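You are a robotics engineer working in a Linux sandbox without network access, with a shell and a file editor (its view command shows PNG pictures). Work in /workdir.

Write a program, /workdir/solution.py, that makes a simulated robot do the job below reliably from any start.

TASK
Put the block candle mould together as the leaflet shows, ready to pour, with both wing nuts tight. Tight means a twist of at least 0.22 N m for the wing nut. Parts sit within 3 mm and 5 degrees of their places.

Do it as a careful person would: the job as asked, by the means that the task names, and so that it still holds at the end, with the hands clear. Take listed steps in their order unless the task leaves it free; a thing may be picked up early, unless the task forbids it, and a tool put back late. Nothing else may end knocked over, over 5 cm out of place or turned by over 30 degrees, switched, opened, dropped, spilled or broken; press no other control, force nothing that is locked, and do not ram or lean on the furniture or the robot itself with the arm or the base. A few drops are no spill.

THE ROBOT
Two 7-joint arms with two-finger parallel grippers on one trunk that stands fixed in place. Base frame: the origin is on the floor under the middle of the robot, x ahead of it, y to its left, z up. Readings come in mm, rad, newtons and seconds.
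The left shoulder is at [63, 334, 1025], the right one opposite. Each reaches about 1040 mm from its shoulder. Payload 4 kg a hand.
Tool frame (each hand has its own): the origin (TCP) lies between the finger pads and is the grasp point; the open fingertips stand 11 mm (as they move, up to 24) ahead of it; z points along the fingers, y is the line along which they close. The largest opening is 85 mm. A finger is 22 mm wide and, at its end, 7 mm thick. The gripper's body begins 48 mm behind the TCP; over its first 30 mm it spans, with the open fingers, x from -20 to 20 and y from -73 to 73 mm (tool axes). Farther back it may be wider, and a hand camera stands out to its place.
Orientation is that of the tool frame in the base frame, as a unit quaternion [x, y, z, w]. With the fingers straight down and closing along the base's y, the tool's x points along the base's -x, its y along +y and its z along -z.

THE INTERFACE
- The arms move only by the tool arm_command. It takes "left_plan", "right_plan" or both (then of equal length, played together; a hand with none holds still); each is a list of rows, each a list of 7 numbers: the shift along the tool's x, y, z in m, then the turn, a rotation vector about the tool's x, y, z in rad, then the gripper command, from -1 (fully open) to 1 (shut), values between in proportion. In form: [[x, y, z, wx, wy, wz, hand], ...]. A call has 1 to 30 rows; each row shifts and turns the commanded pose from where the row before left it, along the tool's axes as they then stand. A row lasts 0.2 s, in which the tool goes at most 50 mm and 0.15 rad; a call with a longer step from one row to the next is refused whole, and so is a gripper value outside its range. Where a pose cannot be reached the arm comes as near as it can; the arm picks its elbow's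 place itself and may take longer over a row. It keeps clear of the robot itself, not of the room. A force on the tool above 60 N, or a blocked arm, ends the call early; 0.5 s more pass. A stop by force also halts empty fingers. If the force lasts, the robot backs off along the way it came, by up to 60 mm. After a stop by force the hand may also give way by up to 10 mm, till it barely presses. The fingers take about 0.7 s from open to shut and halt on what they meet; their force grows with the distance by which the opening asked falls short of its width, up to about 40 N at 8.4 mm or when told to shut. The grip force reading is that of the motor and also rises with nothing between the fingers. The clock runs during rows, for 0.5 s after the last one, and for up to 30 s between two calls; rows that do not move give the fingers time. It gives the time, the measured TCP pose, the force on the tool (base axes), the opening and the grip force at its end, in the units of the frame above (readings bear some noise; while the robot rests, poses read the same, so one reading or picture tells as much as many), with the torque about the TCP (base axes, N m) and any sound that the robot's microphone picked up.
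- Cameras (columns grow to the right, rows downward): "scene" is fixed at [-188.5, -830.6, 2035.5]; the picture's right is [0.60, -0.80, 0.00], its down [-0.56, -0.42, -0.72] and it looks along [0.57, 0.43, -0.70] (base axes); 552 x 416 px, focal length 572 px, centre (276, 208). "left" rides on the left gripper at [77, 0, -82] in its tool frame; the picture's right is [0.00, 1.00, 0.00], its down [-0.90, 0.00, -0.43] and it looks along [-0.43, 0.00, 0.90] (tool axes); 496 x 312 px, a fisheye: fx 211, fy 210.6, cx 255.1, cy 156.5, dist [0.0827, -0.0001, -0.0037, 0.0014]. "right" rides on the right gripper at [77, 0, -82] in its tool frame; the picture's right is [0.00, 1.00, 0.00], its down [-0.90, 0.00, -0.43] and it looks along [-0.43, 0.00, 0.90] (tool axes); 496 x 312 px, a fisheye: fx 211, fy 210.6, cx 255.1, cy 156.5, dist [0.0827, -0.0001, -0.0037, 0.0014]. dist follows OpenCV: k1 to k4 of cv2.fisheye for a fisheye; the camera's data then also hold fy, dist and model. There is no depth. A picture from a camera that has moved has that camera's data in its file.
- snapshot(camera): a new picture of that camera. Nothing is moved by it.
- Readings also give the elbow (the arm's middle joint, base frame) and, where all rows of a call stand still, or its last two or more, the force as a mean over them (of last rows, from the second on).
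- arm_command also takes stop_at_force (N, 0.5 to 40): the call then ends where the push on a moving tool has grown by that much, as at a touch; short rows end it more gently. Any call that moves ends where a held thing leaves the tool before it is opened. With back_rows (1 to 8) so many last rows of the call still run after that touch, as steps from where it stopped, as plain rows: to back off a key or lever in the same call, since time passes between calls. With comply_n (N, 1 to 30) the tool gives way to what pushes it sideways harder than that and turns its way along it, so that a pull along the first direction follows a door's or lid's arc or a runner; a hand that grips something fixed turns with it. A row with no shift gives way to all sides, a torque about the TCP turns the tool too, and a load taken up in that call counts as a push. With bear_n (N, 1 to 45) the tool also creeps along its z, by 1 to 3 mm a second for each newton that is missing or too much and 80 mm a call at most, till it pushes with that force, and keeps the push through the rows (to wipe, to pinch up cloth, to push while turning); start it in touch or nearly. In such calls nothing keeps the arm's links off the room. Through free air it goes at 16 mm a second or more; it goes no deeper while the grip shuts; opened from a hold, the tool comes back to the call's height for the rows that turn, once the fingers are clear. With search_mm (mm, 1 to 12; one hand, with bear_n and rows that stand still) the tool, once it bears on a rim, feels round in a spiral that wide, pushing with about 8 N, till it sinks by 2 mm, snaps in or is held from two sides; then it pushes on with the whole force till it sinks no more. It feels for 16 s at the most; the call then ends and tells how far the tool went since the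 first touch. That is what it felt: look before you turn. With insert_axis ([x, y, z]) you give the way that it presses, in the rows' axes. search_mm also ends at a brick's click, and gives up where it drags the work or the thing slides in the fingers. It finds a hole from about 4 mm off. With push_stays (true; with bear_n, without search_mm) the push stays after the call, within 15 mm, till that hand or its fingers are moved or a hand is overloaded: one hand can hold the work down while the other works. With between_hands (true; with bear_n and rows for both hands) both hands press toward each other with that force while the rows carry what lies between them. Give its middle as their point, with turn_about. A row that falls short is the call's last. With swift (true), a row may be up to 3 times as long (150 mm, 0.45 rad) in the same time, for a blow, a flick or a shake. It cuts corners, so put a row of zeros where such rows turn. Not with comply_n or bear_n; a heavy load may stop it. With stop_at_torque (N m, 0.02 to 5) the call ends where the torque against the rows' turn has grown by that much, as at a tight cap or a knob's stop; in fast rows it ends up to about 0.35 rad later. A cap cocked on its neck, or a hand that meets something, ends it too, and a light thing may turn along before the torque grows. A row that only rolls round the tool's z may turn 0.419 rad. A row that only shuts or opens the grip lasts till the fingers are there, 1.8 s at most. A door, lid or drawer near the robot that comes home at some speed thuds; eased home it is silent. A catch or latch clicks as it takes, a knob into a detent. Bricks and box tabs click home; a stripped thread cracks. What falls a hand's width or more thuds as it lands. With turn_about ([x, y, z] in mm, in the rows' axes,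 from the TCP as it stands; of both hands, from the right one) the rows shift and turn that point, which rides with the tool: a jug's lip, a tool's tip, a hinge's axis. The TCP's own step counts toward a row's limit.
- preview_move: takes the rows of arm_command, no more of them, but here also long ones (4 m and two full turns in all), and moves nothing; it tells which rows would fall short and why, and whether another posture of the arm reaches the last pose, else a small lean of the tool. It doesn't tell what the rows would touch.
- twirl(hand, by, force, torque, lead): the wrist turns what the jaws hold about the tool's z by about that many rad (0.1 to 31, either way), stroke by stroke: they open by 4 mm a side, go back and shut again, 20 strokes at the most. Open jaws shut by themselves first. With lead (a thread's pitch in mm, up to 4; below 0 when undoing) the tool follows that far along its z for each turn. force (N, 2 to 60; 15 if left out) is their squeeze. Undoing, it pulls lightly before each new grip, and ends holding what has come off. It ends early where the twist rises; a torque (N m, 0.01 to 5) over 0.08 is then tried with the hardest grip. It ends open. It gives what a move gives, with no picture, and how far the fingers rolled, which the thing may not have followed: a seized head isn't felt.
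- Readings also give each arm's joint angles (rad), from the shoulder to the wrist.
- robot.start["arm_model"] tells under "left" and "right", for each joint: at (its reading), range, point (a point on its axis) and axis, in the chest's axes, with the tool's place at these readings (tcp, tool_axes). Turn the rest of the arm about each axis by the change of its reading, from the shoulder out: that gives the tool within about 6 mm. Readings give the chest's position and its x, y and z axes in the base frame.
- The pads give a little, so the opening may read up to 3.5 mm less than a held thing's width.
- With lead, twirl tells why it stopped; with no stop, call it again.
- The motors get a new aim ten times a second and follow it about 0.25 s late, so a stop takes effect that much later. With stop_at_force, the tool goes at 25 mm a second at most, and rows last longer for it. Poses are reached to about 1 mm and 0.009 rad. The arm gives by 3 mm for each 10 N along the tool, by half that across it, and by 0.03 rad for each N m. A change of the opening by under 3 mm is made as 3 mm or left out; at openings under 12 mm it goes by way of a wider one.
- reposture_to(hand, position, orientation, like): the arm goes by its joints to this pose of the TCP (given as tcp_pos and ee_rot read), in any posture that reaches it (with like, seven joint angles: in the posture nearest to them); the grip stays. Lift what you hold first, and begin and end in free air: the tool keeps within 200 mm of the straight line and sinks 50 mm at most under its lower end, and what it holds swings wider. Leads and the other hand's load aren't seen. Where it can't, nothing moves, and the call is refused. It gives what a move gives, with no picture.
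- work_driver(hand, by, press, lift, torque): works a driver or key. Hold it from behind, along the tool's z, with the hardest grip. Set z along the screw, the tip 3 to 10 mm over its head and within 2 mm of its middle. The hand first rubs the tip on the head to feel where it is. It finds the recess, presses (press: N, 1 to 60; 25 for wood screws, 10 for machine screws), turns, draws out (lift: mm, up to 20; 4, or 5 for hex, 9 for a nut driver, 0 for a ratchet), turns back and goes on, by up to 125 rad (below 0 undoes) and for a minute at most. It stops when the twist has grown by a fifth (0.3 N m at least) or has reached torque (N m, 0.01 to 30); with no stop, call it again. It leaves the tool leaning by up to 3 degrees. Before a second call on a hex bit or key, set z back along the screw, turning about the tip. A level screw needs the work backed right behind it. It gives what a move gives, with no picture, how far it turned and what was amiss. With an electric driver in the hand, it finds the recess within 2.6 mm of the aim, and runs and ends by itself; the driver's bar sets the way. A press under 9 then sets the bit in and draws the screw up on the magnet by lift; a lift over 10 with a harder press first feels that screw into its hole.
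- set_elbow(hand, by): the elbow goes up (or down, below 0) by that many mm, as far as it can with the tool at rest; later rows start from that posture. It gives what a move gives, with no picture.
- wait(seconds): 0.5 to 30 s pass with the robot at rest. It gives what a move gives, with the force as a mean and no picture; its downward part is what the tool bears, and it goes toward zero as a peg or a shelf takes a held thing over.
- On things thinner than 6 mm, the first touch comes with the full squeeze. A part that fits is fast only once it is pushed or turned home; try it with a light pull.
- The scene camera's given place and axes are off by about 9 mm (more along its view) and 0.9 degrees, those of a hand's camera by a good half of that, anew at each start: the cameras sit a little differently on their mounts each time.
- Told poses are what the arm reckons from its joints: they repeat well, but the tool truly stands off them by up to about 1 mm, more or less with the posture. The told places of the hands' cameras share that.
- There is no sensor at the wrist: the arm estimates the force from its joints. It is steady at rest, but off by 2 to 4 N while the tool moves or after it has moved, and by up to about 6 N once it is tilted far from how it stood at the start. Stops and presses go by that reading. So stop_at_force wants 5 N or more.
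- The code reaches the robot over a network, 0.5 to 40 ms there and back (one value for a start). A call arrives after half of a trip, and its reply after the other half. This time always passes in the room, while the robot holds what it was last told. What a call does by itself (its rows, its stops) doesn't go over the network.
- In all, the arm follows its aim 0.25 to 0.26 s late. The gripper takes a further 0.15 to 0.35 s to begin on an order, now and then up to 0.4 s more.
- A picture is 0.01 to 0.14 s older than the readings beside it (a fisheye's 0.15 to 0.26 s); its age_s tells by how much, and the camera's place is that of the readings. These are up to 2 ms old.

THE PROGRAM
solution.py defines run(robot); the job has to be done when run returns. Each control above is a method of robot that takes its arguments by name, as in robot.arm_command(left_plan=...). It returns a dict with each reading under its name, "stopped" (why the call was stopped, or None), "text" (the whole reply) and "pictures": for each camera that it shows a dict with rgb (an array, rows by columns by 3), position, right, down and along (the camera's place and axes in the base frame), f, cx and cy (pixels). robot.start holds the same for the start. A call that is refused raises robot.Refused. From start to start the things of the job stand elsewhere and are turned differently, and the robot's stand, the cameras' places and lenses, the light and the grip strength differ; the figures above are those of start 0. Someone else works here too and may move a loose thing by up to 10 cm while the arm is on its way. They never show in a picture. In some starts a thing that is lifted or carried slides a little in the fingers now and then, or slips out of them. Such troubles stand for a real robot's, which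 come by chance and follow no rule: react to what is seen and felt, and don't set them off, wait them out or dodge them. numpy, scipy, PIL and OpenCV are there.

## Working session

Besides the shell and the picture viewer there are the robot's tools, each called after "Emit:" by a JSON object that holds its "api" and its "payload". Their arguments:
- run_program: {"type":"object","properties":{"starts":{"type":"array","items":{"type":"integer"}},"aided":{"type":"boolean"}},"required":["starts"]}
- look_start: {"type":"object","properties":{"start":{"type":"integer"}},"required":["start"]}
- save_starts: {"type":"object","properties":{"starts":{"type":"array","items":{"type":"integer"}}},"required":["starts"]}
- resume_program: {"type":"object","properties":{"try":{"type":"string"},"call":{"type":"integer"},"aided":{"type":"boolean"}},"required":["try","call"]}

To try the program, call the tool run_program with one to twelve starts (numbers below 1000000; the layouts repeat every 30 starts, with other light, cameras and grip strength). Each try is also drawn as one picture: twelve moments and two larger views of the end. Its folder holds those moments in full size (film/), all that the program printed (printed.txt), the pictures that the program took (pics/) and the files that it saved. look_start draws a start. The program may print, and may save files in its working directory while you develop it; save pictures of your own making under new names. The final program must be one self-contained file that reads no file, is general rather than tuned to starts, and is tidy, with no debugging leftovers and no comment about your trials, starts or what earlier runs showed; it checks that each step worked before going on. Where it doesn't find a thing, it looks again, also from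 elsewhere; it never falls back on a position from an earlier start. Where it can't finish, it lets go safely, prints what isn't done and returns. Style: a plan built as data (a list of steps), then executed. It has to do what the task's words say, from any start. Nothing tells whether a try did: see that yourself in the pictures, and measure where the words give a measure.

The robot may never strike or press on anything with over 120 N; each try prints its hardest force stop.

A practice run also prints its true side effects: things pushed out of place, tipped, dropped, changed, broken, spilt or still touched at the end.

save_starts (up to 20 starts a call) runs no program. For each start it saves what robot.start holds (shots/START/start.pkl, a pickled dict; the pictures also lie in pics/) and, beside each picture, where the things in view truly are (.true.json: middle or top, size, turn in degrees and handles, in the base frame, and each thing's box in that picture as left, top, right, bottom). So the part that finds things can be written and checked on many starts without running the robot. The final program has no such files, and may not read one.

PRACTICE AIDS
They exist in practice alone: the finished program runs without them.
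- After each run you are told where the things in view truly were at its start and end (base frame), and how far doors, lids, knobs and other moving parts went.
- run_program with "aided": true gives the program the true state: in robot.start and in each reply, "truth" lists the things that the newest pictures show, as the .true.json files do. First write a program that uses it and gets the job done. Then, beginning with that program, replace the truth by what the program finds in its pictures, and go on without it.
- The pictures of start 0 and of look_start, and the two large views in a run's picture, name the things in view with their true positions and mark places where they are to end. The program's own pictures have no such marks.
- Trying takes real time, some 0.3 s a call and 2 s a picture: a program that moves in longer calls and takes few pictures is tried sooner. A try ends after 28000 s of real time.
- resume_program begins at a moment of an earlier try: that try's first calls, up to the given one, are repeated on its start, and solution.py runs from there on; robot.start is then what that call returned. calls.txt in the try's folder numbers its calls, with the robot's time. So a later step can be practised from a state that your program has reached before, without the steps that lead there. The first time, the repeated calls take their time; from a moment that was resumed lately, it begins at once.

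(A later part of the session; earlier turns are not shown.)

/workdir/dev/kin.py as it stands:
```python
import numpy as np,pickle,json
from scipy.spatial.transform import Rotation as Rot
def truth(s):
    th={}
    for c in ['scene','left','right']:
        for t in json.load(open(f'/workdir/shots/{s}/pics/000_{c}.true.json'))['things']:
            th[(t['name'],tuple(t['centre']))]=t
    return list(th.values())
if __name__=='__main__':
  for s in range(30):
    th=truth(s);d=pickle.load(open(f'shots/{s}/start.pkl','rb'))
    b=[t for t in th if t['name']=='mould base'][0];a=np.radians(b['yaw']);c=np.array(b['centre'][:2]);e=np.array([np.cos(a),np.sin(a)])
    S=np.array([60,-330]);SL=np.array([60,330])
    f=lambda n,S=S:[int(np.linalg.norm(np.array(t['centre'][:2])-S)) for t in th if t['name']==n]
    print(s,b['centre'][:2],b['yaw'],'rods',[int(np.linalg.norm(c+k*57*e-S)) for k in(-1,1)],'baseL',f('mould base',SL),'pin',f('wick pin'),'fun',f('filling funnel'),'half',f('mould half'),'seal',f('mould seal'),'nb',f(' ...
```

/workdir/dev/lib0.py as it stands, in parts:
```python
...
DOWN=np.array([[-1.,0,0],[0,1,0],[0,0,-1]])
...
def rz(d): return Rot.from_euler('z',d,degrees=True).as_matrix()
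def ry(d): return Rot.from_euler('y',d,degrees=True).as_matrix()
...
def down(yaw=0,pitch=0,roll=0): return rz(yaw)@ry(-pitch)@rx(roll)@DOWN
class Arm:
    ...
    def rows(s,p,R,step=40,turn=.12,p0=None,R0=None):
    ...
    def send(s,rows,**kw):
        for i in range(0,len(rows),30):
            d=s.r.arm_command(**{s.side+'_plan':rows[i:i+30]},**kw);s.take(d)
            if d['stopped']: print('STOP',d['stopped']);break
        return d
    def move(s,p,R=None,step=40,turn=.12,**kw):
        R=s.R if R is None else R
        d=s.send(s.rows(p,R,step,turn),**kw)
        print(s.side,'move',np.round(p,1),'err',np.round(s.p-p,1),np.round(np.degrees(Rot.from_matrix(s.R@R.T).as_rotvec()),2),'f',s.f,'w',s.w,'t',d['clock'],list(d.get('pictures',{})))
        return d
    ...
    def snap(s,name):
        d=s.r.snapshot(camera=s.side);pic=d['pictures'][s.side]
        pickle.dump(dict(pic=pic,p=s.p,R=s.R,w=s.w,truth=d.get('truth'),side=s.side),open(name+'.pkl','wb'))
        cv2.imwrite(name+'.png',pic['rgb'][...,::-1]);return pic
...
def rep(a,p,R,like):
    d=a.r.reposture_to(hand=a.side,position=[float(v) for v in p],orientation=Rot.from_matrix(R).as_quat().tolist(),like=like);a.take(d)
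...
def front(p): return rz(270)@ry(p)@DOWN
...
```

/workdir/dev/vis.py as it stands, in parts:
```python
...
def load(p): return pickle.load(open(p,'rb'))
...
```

View /workdir/view/a.png

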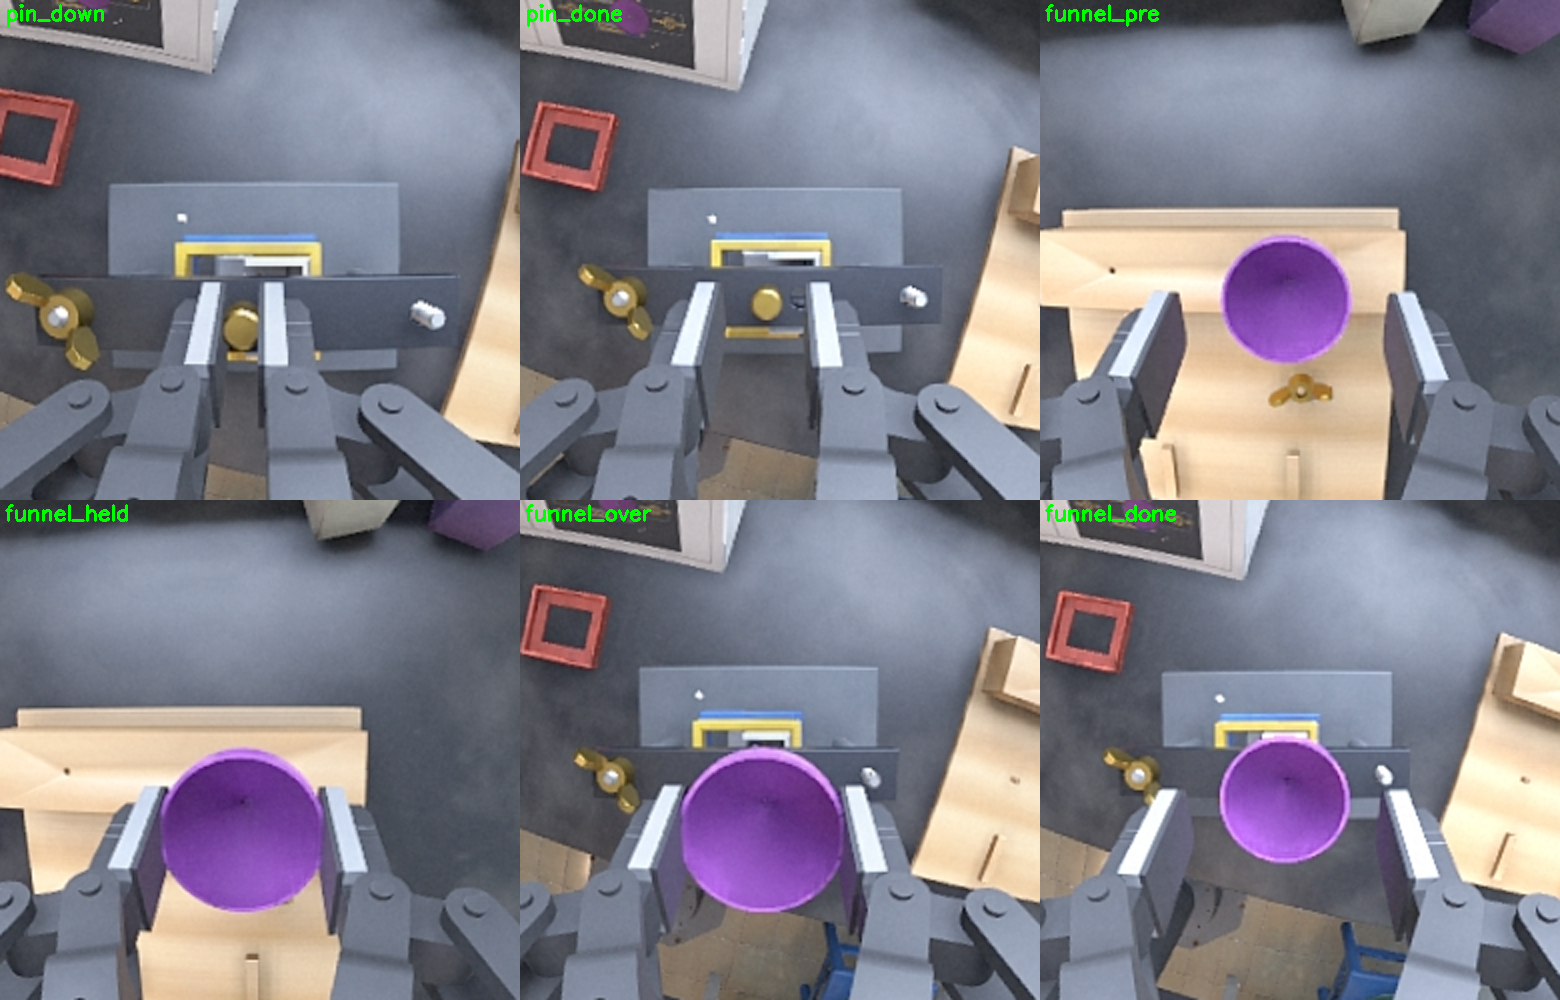

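```bash
cd /workdir
python3 - <<'E'
import sys;sys.path.insert(0,'dev')
from kin import *
for s in range(30):
    th=truth(s);d=pickle.load(open(f'shots/{s}/start.pkl','rb'))
    S=np.array([60,-330])
    f=lambda n:[(int(np.linalg.norm(np.array(t['centre'][:2])-S)),int(t['yaw'])) for t in th if t['name']==n]
    b=[t for t in th if t['name']=='mould base'][0];a=np.radians(b['yaw']);c=np.array(b['centre'][:2]);e=np.array([np.cos(a),np.sin(a)])
    print(s,'rods',[int(np.linalg.norm(c+k*58*e-S)) for k in(-1,1)],'bridge',f('mould bridge'),'nuts',f('wing nut'),'half',f('mould half'),'seal',f('mould seal'),d['chest position'])
d=pickle.load(open('shots/0/start.pkl','rb'));print(d['arm_model']['right']);print(d.keys())
E
```

```text
0 rods [598, 556] bridge [(575, -102)] nuts [(639, -110), (643, -94)] half [(721, -83), (700, 103)] seal [(663, -66)] [-0.2, 0.0, 1024.8]
1 rods [565, 565] bridge [(539, -111)] nuts [(610, -119), (601, -103)] half [(700, -100), (774, 91)] seal [(629, -93)] [0.1, -0.1, 1024.8]
2 rods [643, 647] bridge [(504, -92)] nuts [(558, -100), (579, -84)] half [(710, -110), (769, 74)] seal [(523, -88)] [0.0, -0.0, 1024.8]
3 rods [603, 587] bridge [(559, -103)] nuts [(623, -111), (627, -95)] half [(715, -61), (769, 115)] seal [(670, -97)] [-0.0, -0.1, 1025.0]
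4 rods [567, 576] bridge [(531, -91)] nuts [(588, -99), (605, -83)] half [(733, -67), (704, 102)] seal [(668, -88)] [0.0, 0.1, 1024.7]
5 rods [611, 608] bridge [(601, -92)] nuts [(659, -100), (673, -84)] half [(701, -81), (761, 116)] seal [(608, -90)] [-0.2, -0.1, 1024.7]
6 rods [587, 568] bridge [(516, -97)] nuts [(578, -105), (587, -89)] half [(693, -83), (702, 75)] seal [(634, -89)] [-0.1, -0.3, 1024.9]
7 rods [605, 604] bridge [(581, -66)] nuts [(605, -74), (660, -58)] half [(708, -89), (714, 96)] seal [(610, -74)] [0.2, -0.1, 1024.9]
8 rods [596, 581] bridge [(533, -81)] nuts [(574, -89), (611, -73)] half [(707, -71), (756, 121)] seal [(654, -91)] [-0.1, 0.1, 1024.8]
9 rods [604, 586] bridge [(550, -95)] nuts [(607, -103), (624, -87)] half [(723, -92), (714, 79)] seal [(662, -78)] [-0.1, -0.1, 1024.8]
10 rods [597, 572] bridge [(535, -92)] nuts [(597, -100), (606, -84)] half [(748, -91), (764, 77)] seal [(698, -81)] [0.0, -0.1, 1024.8]
11 rods [611, 604] bridge [(541, -90)] nuts [(596, -98), (615, -82)] half [(715, -73), (705, 108)] seal [(642, -120)] [0.0, 0.3, 1024.8]
12 rods [598, 569] bridge [(553, -92)] nuts [(613, -100), (625, -84)] half [(727, -80), (776, 87)] seal [(635, -93)] [-0.1, 0.1, 1024.8]
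13 rods [677, 634] bridge [(530, -84)] nuts [(577, -92), (608, -76)] half [(683, -83), (770, 116)] seal [(546, -108)] [0.2, 0.1, 1024.7]
14 rods [574, 579] bridge [(536, -88)] nuts [(589, -96), (611, -80)] half [(698, -95), (765, 94)] seal [(656, -97)] [-0.1, -0.0, 1024.7]
15 rods [586, 561] bridge [(534, -73)] nuts [(568, -81), (613, -65)] half [(689, -73), (735, 120)] seal [(650, -93)] [0.1, 0.0, 1024.8]
16 rods [592, 546] bridge [(518, -95)] nuts [(577, -103), (591, -87)] half [(684, -88), (740, 120)] seal [(646, -87)] [0.1, -0.1, 1024.8]
17 rods [584, 545] bridge [(535, -98)] nuts [(598, -106), (605, -90)] half [(698, -78), (708, 88)] seal [(641, -92)] [-0.1, 0.1, 1024.7]
18 rods [593, 613] bridge [(548, -107)] nuts [(615, -115), (613, -99)] half [(700, -92), (779, 74)] seal [(673, -94)] [-0.1, -0.1, 1024.8]
19 rods [606, 574] bridge [(562, -82)] nuts [(611, -90), (640, -74)] half [(697, -81), (722, 124)] seal [(671, -80)] [-0.3, -0.1, 1024.8]
20 rods [571, 576] bridge [(530, -101)] nuts [(594, -109), (600, -93)] half [(719, -110), (752, 68)] seal [(686, -86)] [0.2, 0.1, 1024.8]
21 rods [610, 594] bridge [(520, -88)] nuts [(574, -96), (595, -80)] half [(677, -76), (755, 99)] seal [(499, -83)] [-0.1, -0.1, 1024.9]
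22 rods [606, 556] bridge [(531, -97)] nuts [(592, -105), (602, -89)] half [(679, -110), (737, 90)] seal [(722, -91)] [-0.1, 0.1, 1024.9]
23 rods [583, 578] bridge [(574, -85)] nuts [(621, -93), (652, -77)] half [(694, -70), (761, 93)] seal [(673, -89)] [0.1, 0.0, 1024.6]
24 rods [588, 561] bridge [(552, -79)] nuts [(595, -87), (629, -71)] half [(704, -78), (746, 110)] seal [(644, -93)] [0.1, -0.1, 1024.8]
25 rods [594, 569] bridge [(525, -105)] nuts [(592, -113), (593, -97)] half [(720, -72), (765, 112)] seal [(644, -87)] [0.1, -0.1, 1024.9]
26 rods [604, 567] bridge [(578, -75)] nuts [(616, -83), (657, -67)] half [(691, -86), (699, 90)] seal [(662, -85)] [-0.0, 0.0, 1024.8]
27 rods [588, 562] bridge [(556, -104)] nuts [(621, -112), (622, -96)] half [(699, -74), (719, 67)] seal [(651, -75)] [0.1, -0.0, 1024.9]
28 rods [572, 576] bridge [(531, -79)] nuts [(570, -87), (609, -71)] half [(691, -62), (761, 125)] seal [(665, -78)] [-0.0, 0.1, 1024.9]
29 rods [613, 559] bridge [(586, -70)] nuts [(616, -78), (664, -62)] half [(693, -100), (782, 117)] seal [(668, -109)] [0.0, 0.0, 1024.7]
{'at': [-0.80215, 0.09442, 0.4119, 1.22382, -0.0391, 1.83102, -1.93906], 'range': [[-3.05433, 3.05433], [-2.19911, 2.19911], [-3.05433, 3.05433], [0.03491, 2.53073], [-3.05433, 3.05433], [-2.04204, 2.04204], [-3.05433, 3.05433]], 'point': [[60.0, -330.0, -128.4], [56.1, -333.7, 0.0], [65.3, -352.4, 209.4], [85.1, -364.4, 418.6], [163.6, -550.1, 472.0], [200.6, -645.5, 499.3], [200.8, -645.5, 331.9]], 'axis': [[0.0, 0.0, 1.0], [0.7188, 0.6952, 0.0], [-0.0655, 0.0677, -0.9956], [0.9358, 0.3505, -0.0377], [-0.348, 0.9015, -0.2574], [0.9329, 0.3601, 0.0], [0.0, 0.0001, 1.0]], 'slides': [False, False, False, False, False, False, False], 'tcp': [200.8, -645.5, 189.8], 'tool_axes': [[-1.0, -0.0001, 0.0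], [-0.0001, 1.0, -0.0001], [0.0, -0.0001, -1.0]]}
dict_keys(['stopped', 'text', 'clock', 'left_tcp_pos', 'left_ee_rot', 'left_force', 'left_ft_torque', 'left_grip_width', 'left_grasp_force', 'left_joint angles', 'left_elbow', 'right_tcp_pos', 'right_ee_rot', 'right_force', 'right_ft_torque', 'right_grip_width', 'right_grasp_force', 'right_joint angles', 'right_elbow', 'chest position', 'chest axes', 'pictures', 'arm_model'])
```

```bash
cd /workdir; python3 - <<'E'
import pickle,numpy as np
np.set_printoptions(suppress=True,linewidth=200)
for s in range(30):
    d=pickle.load(open(f'shots/{s}/start.pkl','rb'))
    print(s,*[ (np.int32(d[k+'_tcp_pos']),np.round(d[k+'_ee_rot'],2),np.round(d[k+'_joint angles'],1)) for k in('left','right')])
E
```

```text
0 (array([ 458,   33, 1162], dtype=int32), array([0., 1., 0., 0.]), array([ 0.6,  0.5, -0.1,  0.9,  0. ,  1.8,  2.5])) (array([ 200, -645, 1214], dtype=int32), array([0., 1., 0., 0.]), array([-0.8,  0.1,  0.4,  1.2, -0. ,  1.8, -1.9]))
1 (array([ 459,   -3, 1190], dtype=int32), array([ 0.,  1., -0.,  0.]), array([ 0.7,  0.6, -0.1,  0.6,  0.1,  2. ,  2.4])) (array([ 347, -418, 1198], dtype=int32), array([0., 1., 0., 0.]), array([-0.1, -0. ,  0.2,  1.4,  0. ,  1.8, -2.8]))
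2 (array([ 376,    0, 1239], dtype=int32), array([ 0.,  1., -0.,  0.]), array([ 0.8,  0.4, -0.1,  0.7,  0. ,  2. ,  2.3])) (array([ 345, -419, 1223], dtype=int32), array([0., 1., 0., 0.]), array([ 0. , -0. ,  0.3,  1.3,  0. ,  1.8, -2.8]))
3 (array([ 375,  -15, 1236], dtype=int32), array([0., 1., 0., 0.]), array([ 0.8,  0.5, -0. ,  0.6,  0. ,  2.1,  2.3])) (array([ 327, -322, 1224], dtype=int32), array([0., 1., 0., 0.]), array([ 1.5, -0.3,  1. ,  1.4,  0.3,  1.9,  2.7]))
4 (array([ 459,   23, 1190], dtype=int32), array([0., 1., 0., 0.]), array([ 0.6,  0.5, -0.1,  0.7,  0. ,  1.9,  2.5])) (array([ 288, -240, 1241], dtype=int32), array([0., 1., 0., 0.]), array([ 1.4, -0.2,  0.7,  1.4,  0.2,  1.9,  2.5]))
5 (array([ 459,   22, 1178], dtype=int32), array([ 0.,  1., -0.,  0.]), array([ 0.6,  0.5, -0. ,  0.8,  0. ,  1.9,  2.5])) (array([ 427, -524, 1123], dtype=int32), array([ 0.,  1.,  0., -0.]), array([ 0. ,  0.3,  0.7,  1.3, -0.2,  1.6, -2.5]))
6 (array([ 373,  -35, 1123], dtype=int32), array([ 0.,  1.,  0., -0.]), array([ 0.8,  0.4, -0.1,  1.1,  0. ,  1.6,  2.3])) (array([ 350, -415, 1190], dtype=int32), array([0., 1., 0., 0.]), array([-0.3, -0. ,  0. ,  1.4,  0. ,  1.7, -2.8]))
7 (array([ 376,   -5, 1239], dtype=int32), array([ 0.,  1., -0.,  0.]), array([ 0.8,  0.4,  0. ,  0.6, -0. ,  2.1,  2.3])) (array([ 341, -423, 1223], dtype=int32), array([0., 1., 0., 0.]), array([-0.1, -0. ,  0.2,  1.3,  0. ,  1.9, -2.8]))
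8 (array([ 459,    4, 1185], dtype=int32), array([ 0.,  1., -0.,  0.]), array([ 0.6,  0.6, -0.1,  0.6,  0.1,  1.9,  2.4])) (array([ 392, -488, 1158], dtype=int32), array([0., 1., 0., 0.]), array([ 0.3,  0.2,  0.9,  1.4, -0.1,  1.7, -2.5]))
9 (array([ 391,  443, 1124], dtype=int32), array([0., 1., 0., 0.]), array([ 0.7,  0.1,  1.3,  1.5, -0.1,  1.6, -2.6])) (array([ 357, -462, 1170], dtype=int32), array([0., 1., 0., 0.]), array([-0.2,  0. ,  0.2,  1.4, -0. ,  1.7, -2.7]))
10 (array([ 374,   38, 1249], dtype=int32), array([ 0.,  1.,  0., -0.]), array([ 0.8,  0.4,  0. ,  0.8, -0. ,  2. ,  2.4])) (array([ 411, -442, 1178], dtype=int32), array([0., 1., 0., 0.]), array([ 0.6,  0.2,  1.1,  1.3, -0.2,  1.7, -2.6]))
11 (array([ 375,  -20, 1124], dtype=int32), array([0., 1., 0., 0.]), array([ 0.8,  0.4, -0. ,  1.1,  0. ,  1.6,  2.3])) (array([ 322, -328, 1217], dtype=int32), array([0., 1., 0., 0.]), array([ 1.8, -0.5,  0.9,  1.4,  0.4,  2. ,  2.4]))
12 (array([ 459,   26, 1189], dtype=int32), array([ 0.,  1., -0.,  0.]), array([ 0.6,  0.5, -0.1,  0.7,  0.1,  1.9,  2.5])) (array([ 346, -302, 1160], dtype=int32), array([0., 1., 0., 0.]), array([ 1.9, -0.6,  1. ,  1.6,  0.5,  1.8,  2.3]))
13 (array([ 459,  -14, 1182], dtype=int32), array([ 0.,  1., -0.,  0.]), array([ 0.7,  0.6, -0. ,  0.6,  0. ,  2. ,  2.4])) (array([ 417, -412, 1171], dtype=int32), array([0., 1., 0., 0.]), array([ 0.7,  0.2,  1.2,  1.3, -0.2,  1.7, -2.7]))
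14 (array([ 376,   14, 1238], dtype=int32), array([0., 1., 0., 0.]), array([ 0.8,  0.4,  0. ,  0.7, -0. ,  2. ,  2.4])) (array([ 346, -302, 1203], dtype=int32), array([ 0.,  1., -0.,  0.]), array([ 1.8, -0.4,  1.1,  1.4,  0.4,  1.9,  2.5]))
15 (array([ 459,    1, 1171], dtype=int32), array([ 0.,  1., -0.,  0.]), array([ 0.7,  0.5, -0.1,  0.7,  0. ,  1.9,  2.4])) (array([ 330, -431, 1199], dtype=int32), array([0., 1., 0., 0.]), array([-0.5, -0. , -0.1,  1.4, -0. ,  1.8, -2.8]))
16 (array([ 459,    9, 1211], dtype=int32), array([0., 1., 0., 0.]), array([ 0.7,  0.6, -0. ,  0.5,  0. ,  2. ,  2.5])) (array([ 398, -474, 1124], dtype=int32), array([0., 1., 0., 0.]), array([ 0.2,  0.1,  0.8,  1.5, -0.1,  1.6, -2.6]))
17 (array([ 373,  -41, 1124], dtype=int32), array([ 0.,  1., -0.,  0.]), array([ 1. ,  0.4,  0.2,  1.1, -0.1,  1.7,  2.3])) (array([ 344, -304, 1231], dtype=int32), array([0., 1., 0., 0.]), array([ 1.8, -0.4,  1.1,  1.3,  0.4,  2. ,  2.6]))
18 (array([ 458,   32, 1209], dtype=int32), array([ 0.,  1.,  0., -0.]), array([ 0.6,  0.5, -0.2,  0.6,  0.1,  2. ,  2.5])) (array([ 388, -379, 1176], dtype=int32), array([0., 1., 0., 0.]), array([ 0.2,  0. ,  0.4,  1.4, -0. ,  1.7, -3. ]))
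19 (array([ 459,  -22, 1145], dtype=int32), array([0., 1., 0., 0.]), array([ 0.7,  0.6, -0.1,  0.8,  0. ,  1.8,  2.4])) (array([ 343, -305, 1222], dtype=int32), array([0., 1., 0., 0.]), array([ 1.8, -0.4,  1.1,  1.4,  0.4,  1.9,  2.5]))
20 (array([ 457,  -51, 1159], dtype=int32), array([0., 1., 0., 0.]), array([ 0.8,  0.7,  0. ,  0.6, -0. ,  1.9,  2.4])) (array([ 339, -424, 1175], dtype=int32), array([ 0.,  1., -0.,  0.]), array([-1.9, -0.2, -1.3,  1.5, -0.2,  1.7, -2.5]))
21 (array([ 374,   29, 1227], dtype=int32), array([ 0.,  1., -0.,  0.]), array([ 0.7,  0.3, -0. ,  0.8,  0. ,  1.9,  2.4])) (array([ 339, -309, 1230], dtype=int32), array([ 0.,  1.,  0., -0.]), array([ 1.8, -0.4,  1.1,  1.3,  0.4,  2. ,  2.5]))
22 (array([ 459,   13, 1177], dtype=int32), array([0., 1., 0., 0.]), array([ 0.6,  0.5, -0.3,  0.7,  0.2,  1.9,  2.4])) (array([ 344, -304, 1214], dtype=int32), array([-0.,  1.,  0., -0.]), array([ 1.8, -0.4,  1.1,  1.4,  0.4,  1.9,  2.5]))
23 (array([ 457,  -51, 1173], dtype=int32), array([-0.,  1.,  0.,  0.]), array([ 0.8,  0.7,  0.1,  0.5, -0. ,  2. ,  2.4])) (array([ 393, -375, 1152], dtype=int32), array([0., 1., 0., 0.]), array([ 1.9, -0.6,  1.2,  1.5,  0.5,  1.8,  2.6]))
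24 (array([ 387,  454, 1123], dtype=int32), array([0., 1., 0., 0.]), array([ 0.3,  0.1,  0.7,  1.5, -0.1,  1.5, -2.7])) (array([ 324, -325, 1193], dtype=int32), array([0., 1., 0., 0.]), array([ 1.4, -0.3,  1. ,  1.5,  0.3,  1.8,  2.7]))
25 (array([ 374,  -44, 1124], dtype=int32), array([0., 1., 0., 0.]), array([ 1. ,  0.4,  0.2,  1.1, -0.1,  1.7,  2.3])) (array([ 378, -390, 1185], dtype=int32), array([0., 1., 0., 0.]), array([ 0.2,  0. ,  0.4,  1.4, -0. ,  1.7, -2.9]))
26 (array([ 375,  -26, 1123], dtype=int32), array([ 0.,  1., -0.,  0.]), array([ 0.8,  0.4, -0. ,  1.1,  0. ,  1.6,  2.3])) (array([ 368, -399, 1177], dtype=int32), array([0., 1., 0., 0.]), array([-0.1,  0. ,  0.1,  1.4, -0. ,  1.7, -2.9]))
27 (array([ 459,   11, 1193], dtype=int32), array([ 0.,  1., -0.,  0.]), array([ 0.6,  0.6, -0.1,  0.6,  0. ,  2. ,  2.4])) (array([ 318, -330, 1231], dtype=int32), array([0., 1., 0., 0.]), array([ 1.5, -0.3,  1. ,  1.4,  0.3,  1.9,  2.7]))
28 (array([ 459,   10, 1145], dtype=int32), array([ 0.,  1., -0.,  0.]), array([ 0.7,  0.5, -0. ,  0.9,  0. ,  1.8,  2.5])) (array([ 367, -400, 1157], dtype=int32), array([0., 1., 0., 0.]), array([-0.2,  0. ,  0.1,  1.5,  0. ,  1.6, -2.9]))
29 (array([ 459,    3, 1212], dtype=int32), array([ 0.,  1., -0.,  0.]), array([ 0.6,  0.6, -0.1,  0.5,  0.1,  2.1,  2.4])) (array([ 369, -460, 1180], dtype=int32), array([0., 1., 0., 0.]), array([ 0. ,  0.1,  0.5,  1.4, -0. ,  1.7, -2.7]))
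```

```bash
cd /workdir; cat > dev/e14.py <<'E'
def run(robot):
    L=Arm(robot,'left');A=Arm(robot,'right')
    L.move([350,380,1200],down());A.move([A.p[0],A.p[1],1200])
    rep(L,[330,400,1200],down(180),[0,.5,0,1,0,1.6,0])
    rep(A,[450,-330,1200],down(180),[0,.5,0,1,0,1.6,0])
    T={}
    def look(n,p,R):
        A.send(A.rows(p,R,45,.14)+[[0,0,0,0,0,0,A.g]]);A.snap(n)
        print(n,np.round(A.p-p,1),A.d['right_joint angles'])
        for t in pickle.load(open(n+'.pkl','rb'))['truth']:
            if 'yaw' in t: T[t['name']+(str(int(t['yaw']>0)) if 'half' in t['name'] else '')]=t
    R=rz(180)@ry(25)@DOWN
    for i,y in enumerate([-510,-350,-190,-30,130]): look(f'sv{i}',np.array([525,y,1145]),R)
    def at(n,name,yaw,pitch,z,dy=0):
        t=T[name];R=rz(yaw)@ry(pitch)@DOWN;look(n,np.array([*t['centre'][:2],z])+rz(yaw)@[dy,0,0],R)
    for n,z in [('mould half1',1040),('mould half0',1040),('narrow clamp band',1040),('mould seal',1075)]: at(n.replace(' ','_'),n,195,35,z,15)
    for i,(yaw,p,z,d) in enumerate([(250,15,1075,10),(215,40,1085,30),(180,25,1120,0),(145,40,1085,30),(110,15,1075,10)]): at(f'cal{i}','mould base',yaw,p,z,d)
    at('pin','wick pin',180,25,1075);at('funnel','filling funnel',180,25,1060,20);at('nut','wing nut',180,25,1000,15);at('bridge','mould bridge',180,25,1000,15)
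E
python3 - <<'E'
import sys;sys.path.insert(0,'/workdir/dev')
from lib0 import *
print(np.allclose(front(25),rz(90)@rz(180)@ry(25)@DOWN), (rz(180)@ry(25)@DOWN).round(2))
E
cat dev/lib0.py dev/e14.py > solution.py
```

```text
True [[ 0.91 -0.    0.42]
 [-0.   -1.   -0.  ]
 [ 0.42  0.   -0.91]]
```

Emit:
{"api": "run_program", "payload": {"starts": [100,101,102,103,104,105,106,107,108,109,110,111], "aided": true}}

```text
start 100: the program ran to its end; ended at 51 s after 40 calls; force stops 0; side effects: none; picture: runs/017_start100/film.png
truly, at the start (base frame, mm): mould base middle [627.0, -198.0, 967.0], turned -89.0 degrees; mould seal middle [684.0, -16.0, 906.0], turned -81.0 degrees; mould half middle [685.0, 82.0, 945.0], turned -91.0 degrees; mould half middle [662.0, 142.0, 945.0], turned 77.0 degrees; wide clamp band middle [567.0, -15.0, 907.0], turned -78.0 degrees; narrow clamp band middle [549.0, 115.0, 907.0], turned -100.0 degrees; mould bridge middle [591.0, -403.0, 921.0], turned -92.0 degrees; wick pin middle [732.0, -358.0, 968.0], turned -92.0 degrees; filling funnel middle [730.0, -447.0, 963.0], turned -92.0 degrees; wing nut middle [657.0, -360.0, 918.0], turned -100.0 degrees; wing nut middle [655.0, -450.0, 918.0], turned -84.0 degrees; leaflet middle [833.0, 26.0, 1033.0], turned -89.0 degrees
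truly, at the end (base frame, mm): mould base middle [627.0, -198.0, 967.0], turned -89.0 degrees; mould seal middle [684.0, -16.0, 906.0], turned -81.0 degrees; mould half middle [685.0, 82.0, 945.0], turned -91.0 degrees; mould half middle [662.0, 142.0, 945.0], turned 77.0 degrees; wide clamp band middle [567.0, -15.0, 907.0], turned -78.0 degrees; narrow clamp band middle [549.0, 115.0, 907.0], turned -100.0 degrees; mould bridge middle [591.0, -403.0, 921.0], turned -92.0 degrees; wick pin middle [732.0, -358.0, 968.0], turned -92.0 degrees; filling funnel middle [730.0, -447.0, 963.0], turned -92.0 degrees; wing nut middle [657.0, -360.0, 918.0], turned -100.0 degrees; wing nut middle [655.0, -450.0, 918.0], turned -84.0 degrees; fittings rack middle [661.0, -405.0, 922.0], turned -92.0 degrees; top black chest drawer middle [649.0, -190.0, 765.0], slid to 0.0 (shut 0.0, open 353.0); block candle middle [860.0, -550.0, 944.0], turned -76.0 degrees; block candle middle [860.0, -625.0, 944.0], turned -106.0 degrees
truly, parts that move: top black chest drawer slides from 0 (shut) to 353 (open) mm: 0 at the start, 0 to 0 on the way, 0 at the end
left move [ 350  380 1200] err [ 21.6 -74.8   2.3] [-0.23 -0.23  0.  ] f [ 0.  -0.8  0.8] w 85.3 t 3.7 []
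right move [ 360.5 -286.4 1200. ] err [-0.5  0.1 -0.2] [ 0.    0.11 -0.  ] f [ 0.2  1.1 -0.4] w 85.3 t 4.4 []
sv0 [-0.3 -0.4 -0.8] [-0.485, 0.161, 0.017, 1.456, -0.229, 1.155, 0.555]
sv1 [ 0.2  0.9 -0.3] [-0.194, 0.054, -0.14, 1.58, -0.021, 1.072, 0.061]
sv2 [-0.2  0.4 -0.5] [0.122, 0.129, -0.316, 1.504, 0.237, 1.122, -0.487]
sv3 [-0.2 -0.4 -0.2] [0.459, 0.36, -0.428, 1.229, 0.492, 1.307, -0.904]
sv4 [-0.2 -0.2  0.3] [0.822, 0.698, -0.363, 0.656, 0.614, 1.585, -0.998]
mould_half1 [ 0.5  0.2 -0.2] [0.614, 0.77, -0.412, 0.969, 0.731, 1.004, -0.848]
mould_half0 [-0.4 -0.1  0.1] [0.483, 0.707, -0.429, 1.091, 0.698, 0.916, -0.78]
narrow_clamp_band [-0.   0.1 -0.4] [0.677, 0.532, -0.394, 1.391, 0.777, 0.901, -1.103]
mould_seal [-0.   0.6  0.7] [0.278, 0.552, -0.469, 1.255, 0.593, 0.862, -0.625]
cal0 [-0.1 -0.8 -1.7] [-0.335, 0.726, -0.99, 1.019, 0.407, 1.459, 0.766]
cal1 [0.6 0.6 1.5] [-0.784, 0.394, -1.087, 1.702, 0.105, 0.604, 0.393]
cal2 [-0.6  0.6 -0.5] [-0.024, 0.384, -0.496, 1.285, 0.387, 1.122, -0.508]
cal3 [ 0.6 -0.6  0.2] [0.634, 0.389, 0.049, 1.477, 0.712, 1.103, -1.473]
cal4 [0.1 0.5 0.1] [0.408, 0.677, 0.066, 0.822, 0.218, 1.641, -1.562]
pin [-0.4 -0.8  0.5] [-0.187, 0.588, -0.267, 1.068, 0.175, 1.065, -0.052]
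funnel [-0.8  0.1 -0.9] [-0.398, 0.578, -0.326, 1.147, 0.124, 1.012, 0.115]
nut [0.2 0.3 0.5] [-0.485, 0.461, -0.34, 1.536, 0.098, 0.742, 0.152]
bridge [0.  0.1 0.1] [-0.471, 0.302, -0.361, 1.778, 0.066, 0.646, 0.103]

start 101: the program ran to its end; ended at 54 s after 40 calls; force stops 0; side effects: none; picture: runs/017_start101/film.png
truly, at the start (base frame, mm): mould base middle [657.0, -229.0, 967.0], turned -84.0 degrees; mould seal middle [639.0, -51.0, 906.0], turned -120.0 degrees; mould half middle [669.0, 46.0, 945.0], turned -73.0 degrees; mould half middle [571.0, 156.0, 945.0], turned 108.0 degrees; wide clamp band middle [544.0, -78.0, 907.0], turned -106.0 degrees; narrow clamp band middle [554.0, 45.0, 907.0], turned -120.0 degrees; mould bridge middle [587.0, -454.0, 921.0], turned -89.0 degrees; wick pin middle [726.0, -403.0, 968.0], turned -90.0 degrees; filling funnel middle [727.0, -493.0, 963.0], turned -89.0 degrees; wing nut middle [652.0, -409.0, 918.0], turned -97.0 degrees; wing nut middle [652.0, -499.0, 918.0], turned -81.0 degrees; fittings rack middle [657.0, -454.0, 922.0], turned -89.0 degrees
truly, at the end (base frame, mm): mould base middle [657.0, -229.0, 967.0], turned -84.0 degrees; mould seal middle [639.0, -51.0, 906.0], turned -120.0 degrees; mould half middle [669.0, 46.0, 945.0], turned -73.0 degrees; mould half middle [571.0, 156.0, 945.0], turned 108.0 degrees; wide clamp band middle [544.0, -78.0, 907.0], turned -106.0 degrees; narrow clamp band middle [554.0, 45.0, 907.0], turned -120.0 degrees; mould bridge middle [587.0, -454.0, 921.0], turned -89.0 degrees; wick pin middle [726.0, -403.0, 968.0], turned -90.0 degrees; filling funnel middle [727.0, -493.0, 963.0], turned -89.0 degrees; wing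 nut middle [652.0, -409.0, 918.0], turned -97.0 degrees; wing nut middle [652.0, -499.0, 918.0], turned -81.0 degrees; fittings rack middle [657.0, -454.0, 922.0], turned -89.0 degrees; block candle middle [860.0, -550.0, 944.0], turned -76.0 degrees; block candle middle [860.0, -625.0, 944.0], turned -106.0 degrees; top black chest drawer middle [649.0, -190.0, 765.0], slid to 0.0 (shut 0.0, open 353.0)
truly, parts that move: top black chest drawer slides from 0 (shut) to 353 (open) mm: 0 at the start, 0 to 0 on the way, 0 at the end
left move [ 350  380 1200] err [ 0.8 -0.1 -0.8] [-0.34  0.11  0.  ] f [-0.1 -0.9  0.7] w 85.3 t 3.7 []
right move [ 380.1 -388.5 1200. ] err [-0.1  0.1  0.1] [-0.11 -0.11  0.  ] f [-0.2  0.4 -1. ] w 85.3 t 4.4 []
sv0 [ 0.3  0.1 -0.4] [-0.534, 0.161, -0.042, 1.457, -0.22, 1.147, 0.55]
sv1 [-0.5  1.  -0.3] [-0.243, 0.052, -0.194, 1.587, -0.01, 1.063, 0.058]
sv2 [ 1.1 -0.5 -0.1] [0.08, 0.138, -0.363, 1.492, 0.248, 1.134, -0.494]
sv3 [-0.3  0.1 -0.7] [0.431, 0.363, -0.464, 1.229, 0.499, 1.307, -0.911]
sv4 [-0.6 -0.6 -0.8] [0.813, 0.698, -0.391, 0.665, 0.635, 1.583, -1.011]
mould_half1 [0.3 0.5 0.5] [0.686, 0.656, -0.469, 1.196, 0.831, 1.005, -1.08]
mould_half0 [-0.1 -0.3  0.5] [0.386, 0.635, -0.503, 1.241, 0.744, 0.869, -0.817]
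narrow_clamp_band [ 0.9  0.6 -1.1] [0.471, 0.436, -0.499, 1.573, 0.799, 0.801, -1.079]
mould_seal [-0.  -0.7 -0.8] [0.147, 0.431, -0.569, 1.473, 0.611, 0.78, -0.672]
cal0 [-0.8 -0.5  0.3] [-0.351, 0.84, -1.129, 0.864, 0.572, 1.581, 0.773]
cal1 [-0.5 -0.2 -0.1] [-0.86, 0.562, -1.246, 1.618, 0.382, 0.674, 0.243]
cal2 [0.6 0.5 0.4] [-0.206, 0.492, -0.742, 1.19, 0.534, 1.189, -0.517]
cal3 [-0.3  0.2 -0.1] [0.394, 0.419, -0.182, 1.447, 0.813, 1.105, -1.473]
cal4 [-0.1 -0.7 -0.4] [0.264, 0.752, -0.15, 0.695, 0.365, 1.703, -1.555]
pin [0.3 0.5 1. ] [-0.394, 0.625, -0.532, 1.059, 0.333, 1.093, -0.07]
funnel [ 0.1 -0.9 -0.9] [-0.581, 0.639, -0.553, 1.1, 0.274, 1.051, 0.108]
nut [0.3 1.3 0.5] [-0.738, 0.534, -0.602, 1.491, 0.255, 0.78, 0.119]
bridge [-0.8 -0.2 -0.2] [-0.796, 0.367, -0.644, 1.749, 0.194, 0.67, 0.108]

start 102: the program ran to its end; ended at 53 s after 40 calls; force stops 0; side effects: none; picture: runs/017_start102/film.png
truly, at the start (base frame, mm): mould base middle [626.0, -197.0, 967.0], turned -91.0 degrees; mould seal middle [622.0, -34.0, 906.0], turned -93.0 degrees; mould half middle [661.0, 81.0, 945.0], turned -80.0 degrees; mould half middle [655.0, 169.0, 945.0], turned 87.0 degrees; wide clamp band middle [550.0, -53.0, 907.0], turned -90.0 degrees; narrow clamp band middle [590.0, 116.0, 907.0], turned -91.0 degrees; mould bridge middle [602.0, -442.0, 921.0], turned -92.0 degrees; wick pin middle [744.0, -398.0, 968.0], turned -92.0 degrees; filling funnel middle [741.0, -488.0, 963.0], turned -92.0 degrees; wing nut middle [669.0, -400.0, 918.0], turned -100.0 degrees; wing nut middle [666.0, -490.0, 918.0], turned -84.0 degrees; leaflet middle [804.0, 74.0, 1033.0], turned -88.0 degrees; fittings rack middle [672.0, -445.0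, 922.0], turned -92.0 degrees
truly, at the end (base frame, mm): mould base middle [626.0, -197.0, 967.0], turned -91.0 degrees; mould seal middle [622.0, -34.0, 906.0], turned -93.0 degrees; mould half middle [661.0, 81.0, 945.0], turned -80.0 degrees; mould half middle [655.0, 169.0, 945.0], turned 87.0 degrees; wide clamp band middle [550.0, -53.0, 907.0], turned -90.0 degrees; narrow clamp band middle [590.0, 116.0, 907.0], turned -91.0 degrees; mould bridge middle [602.0, -442.0, 921.0], turned -92.0 degrees; wick pin middle [744.0, -398.0, 968.0], turned -92.0 degrees; filling funnel middle [741.0, -488.0, 963.0], turned -92.0 degrees; wing nut middle [669.0, -400.0, 918.0], turned -100.0 degrees; wing nut middle [666.0, -490.0, 918.0], turned -84.0 degrees; fittings rack middle [672.0, -445.0, 922.0], turned -92.0 degrees; block candle middle [860.0, -550.0, 944.0], turned -76.0 degrees; block candle middle [860.0, -625.0, 944.0], turned -106.0 degrees; top black chest drawer middle [649.0, -190.0, 765.0], slid to 0.0 (shut 0.0, open 353.0)
truly, parts that move: top black chest drawer slides from 0 (shut) to 353 (open) mm: 0 at the start, 0 to 0 on the way, 0 at the end
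left move [ 350  380 1200] err [ 0.  -0.9  0.3] [0. 0. 0.] f [ 1.8 -1.1 -1. ] w 85.2 t 5.4 []
right move [ 388.9 -379.7 1200. ] err [-0.5 -0.1 -0.1] [-0.11 -0.11  0.11] f [ 1.   1.5 -0.7] w 85.2 t 6.1 []
sv0 [-1.2 -0.2 -0.5] [-0.628, 0.161, -0.155, 1.461, -0.188, 1.138, 0.522]
sv1 [ 1.3  1.  -0.1] [-0.333, 0.063, -0.295, 1.573, 0.002, 1.073, 0.04]
sv2 [-0.5 -0.4 -0.1] [0.007, 0.14, -0.454, 1.499, 0.271, 1.131, -0.515]
sv3 [ 0.4 -0.4 -0.3] [0.421, 0.368, -0.487, 1.223, 0.515, 1.316, -0.916]
sv4 [-0.7  0.1 -0.1] [0.798, 0.705, -0.445, 0.66, 0.672, 1.595, -1.018]
mould_half1 [ 0.2 -0.2  0.5] [0.649, 0.822, -0.471, 0.878, 0.792, 1.075, -0.876]
mould_half0 [ 0.1 -0.1 -0.3] [0.471, 0.667, -0.476, 1.187, 0.766, 0.899, -0.873]
narrow_clamp_band [-0.5  0.1  0.1] [0.592, 0.607, -0.473, 1.283, 0.81, 0.934, -1.04]
mould_seal [0.6 0.4 0.9] [0.211, 0.417, -0.548, 1.48, 0.625, 0.803, -0.726]
cal0 [ 0.7 -0.3 -1.5] [-0.368, 0.782, -1.147, 1.012, 0.534, 1.497, 0.695]
cal1 [-0.  -0.2  0.8] [-0.866, 0.473, -1.269, 1.712, 0.349, 0.618, 0.185]
cal2 [0.5 0.7 0.5] [-0.161, 0.438, -0.75, 1.267, 0.536, 1.182, -0.602]
cal3 [ 0.1 -0.6 -0.6] [0.457, 0.403, -0.22, 1.473, 0.827, 1.169, -1.562]
cal4 [-0.2  0.8  0. ] [0.314, 0.695, -0.182, 0.806, 0.375, 1.676, -1.642]
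pin [-0.7 -0.9  1.1] [-0.367, 0.668, -0.543, 0.984, 0.367, 1.126, -0.087]
funnel [ 0.3  0.1 -0.3] [-0.555, 0.672, -0.567, 1.04, 0.305, 1.08, 0.08]
nut [ 0.   0.4 -0.3] [-0.712, 0.56, -0.614, 1.459, 0.297, 0.789, 0.075]
bridge [ 0.1 -0.6  0.3] [-0.747, 0.393, -0.646, 1.714, 0.244, 0.682, 0.031]

start 103: the program ran to its end; ended at 54 s after 40 calls; force stops 0; side effects: none; picture: runs/017_start103/film.png
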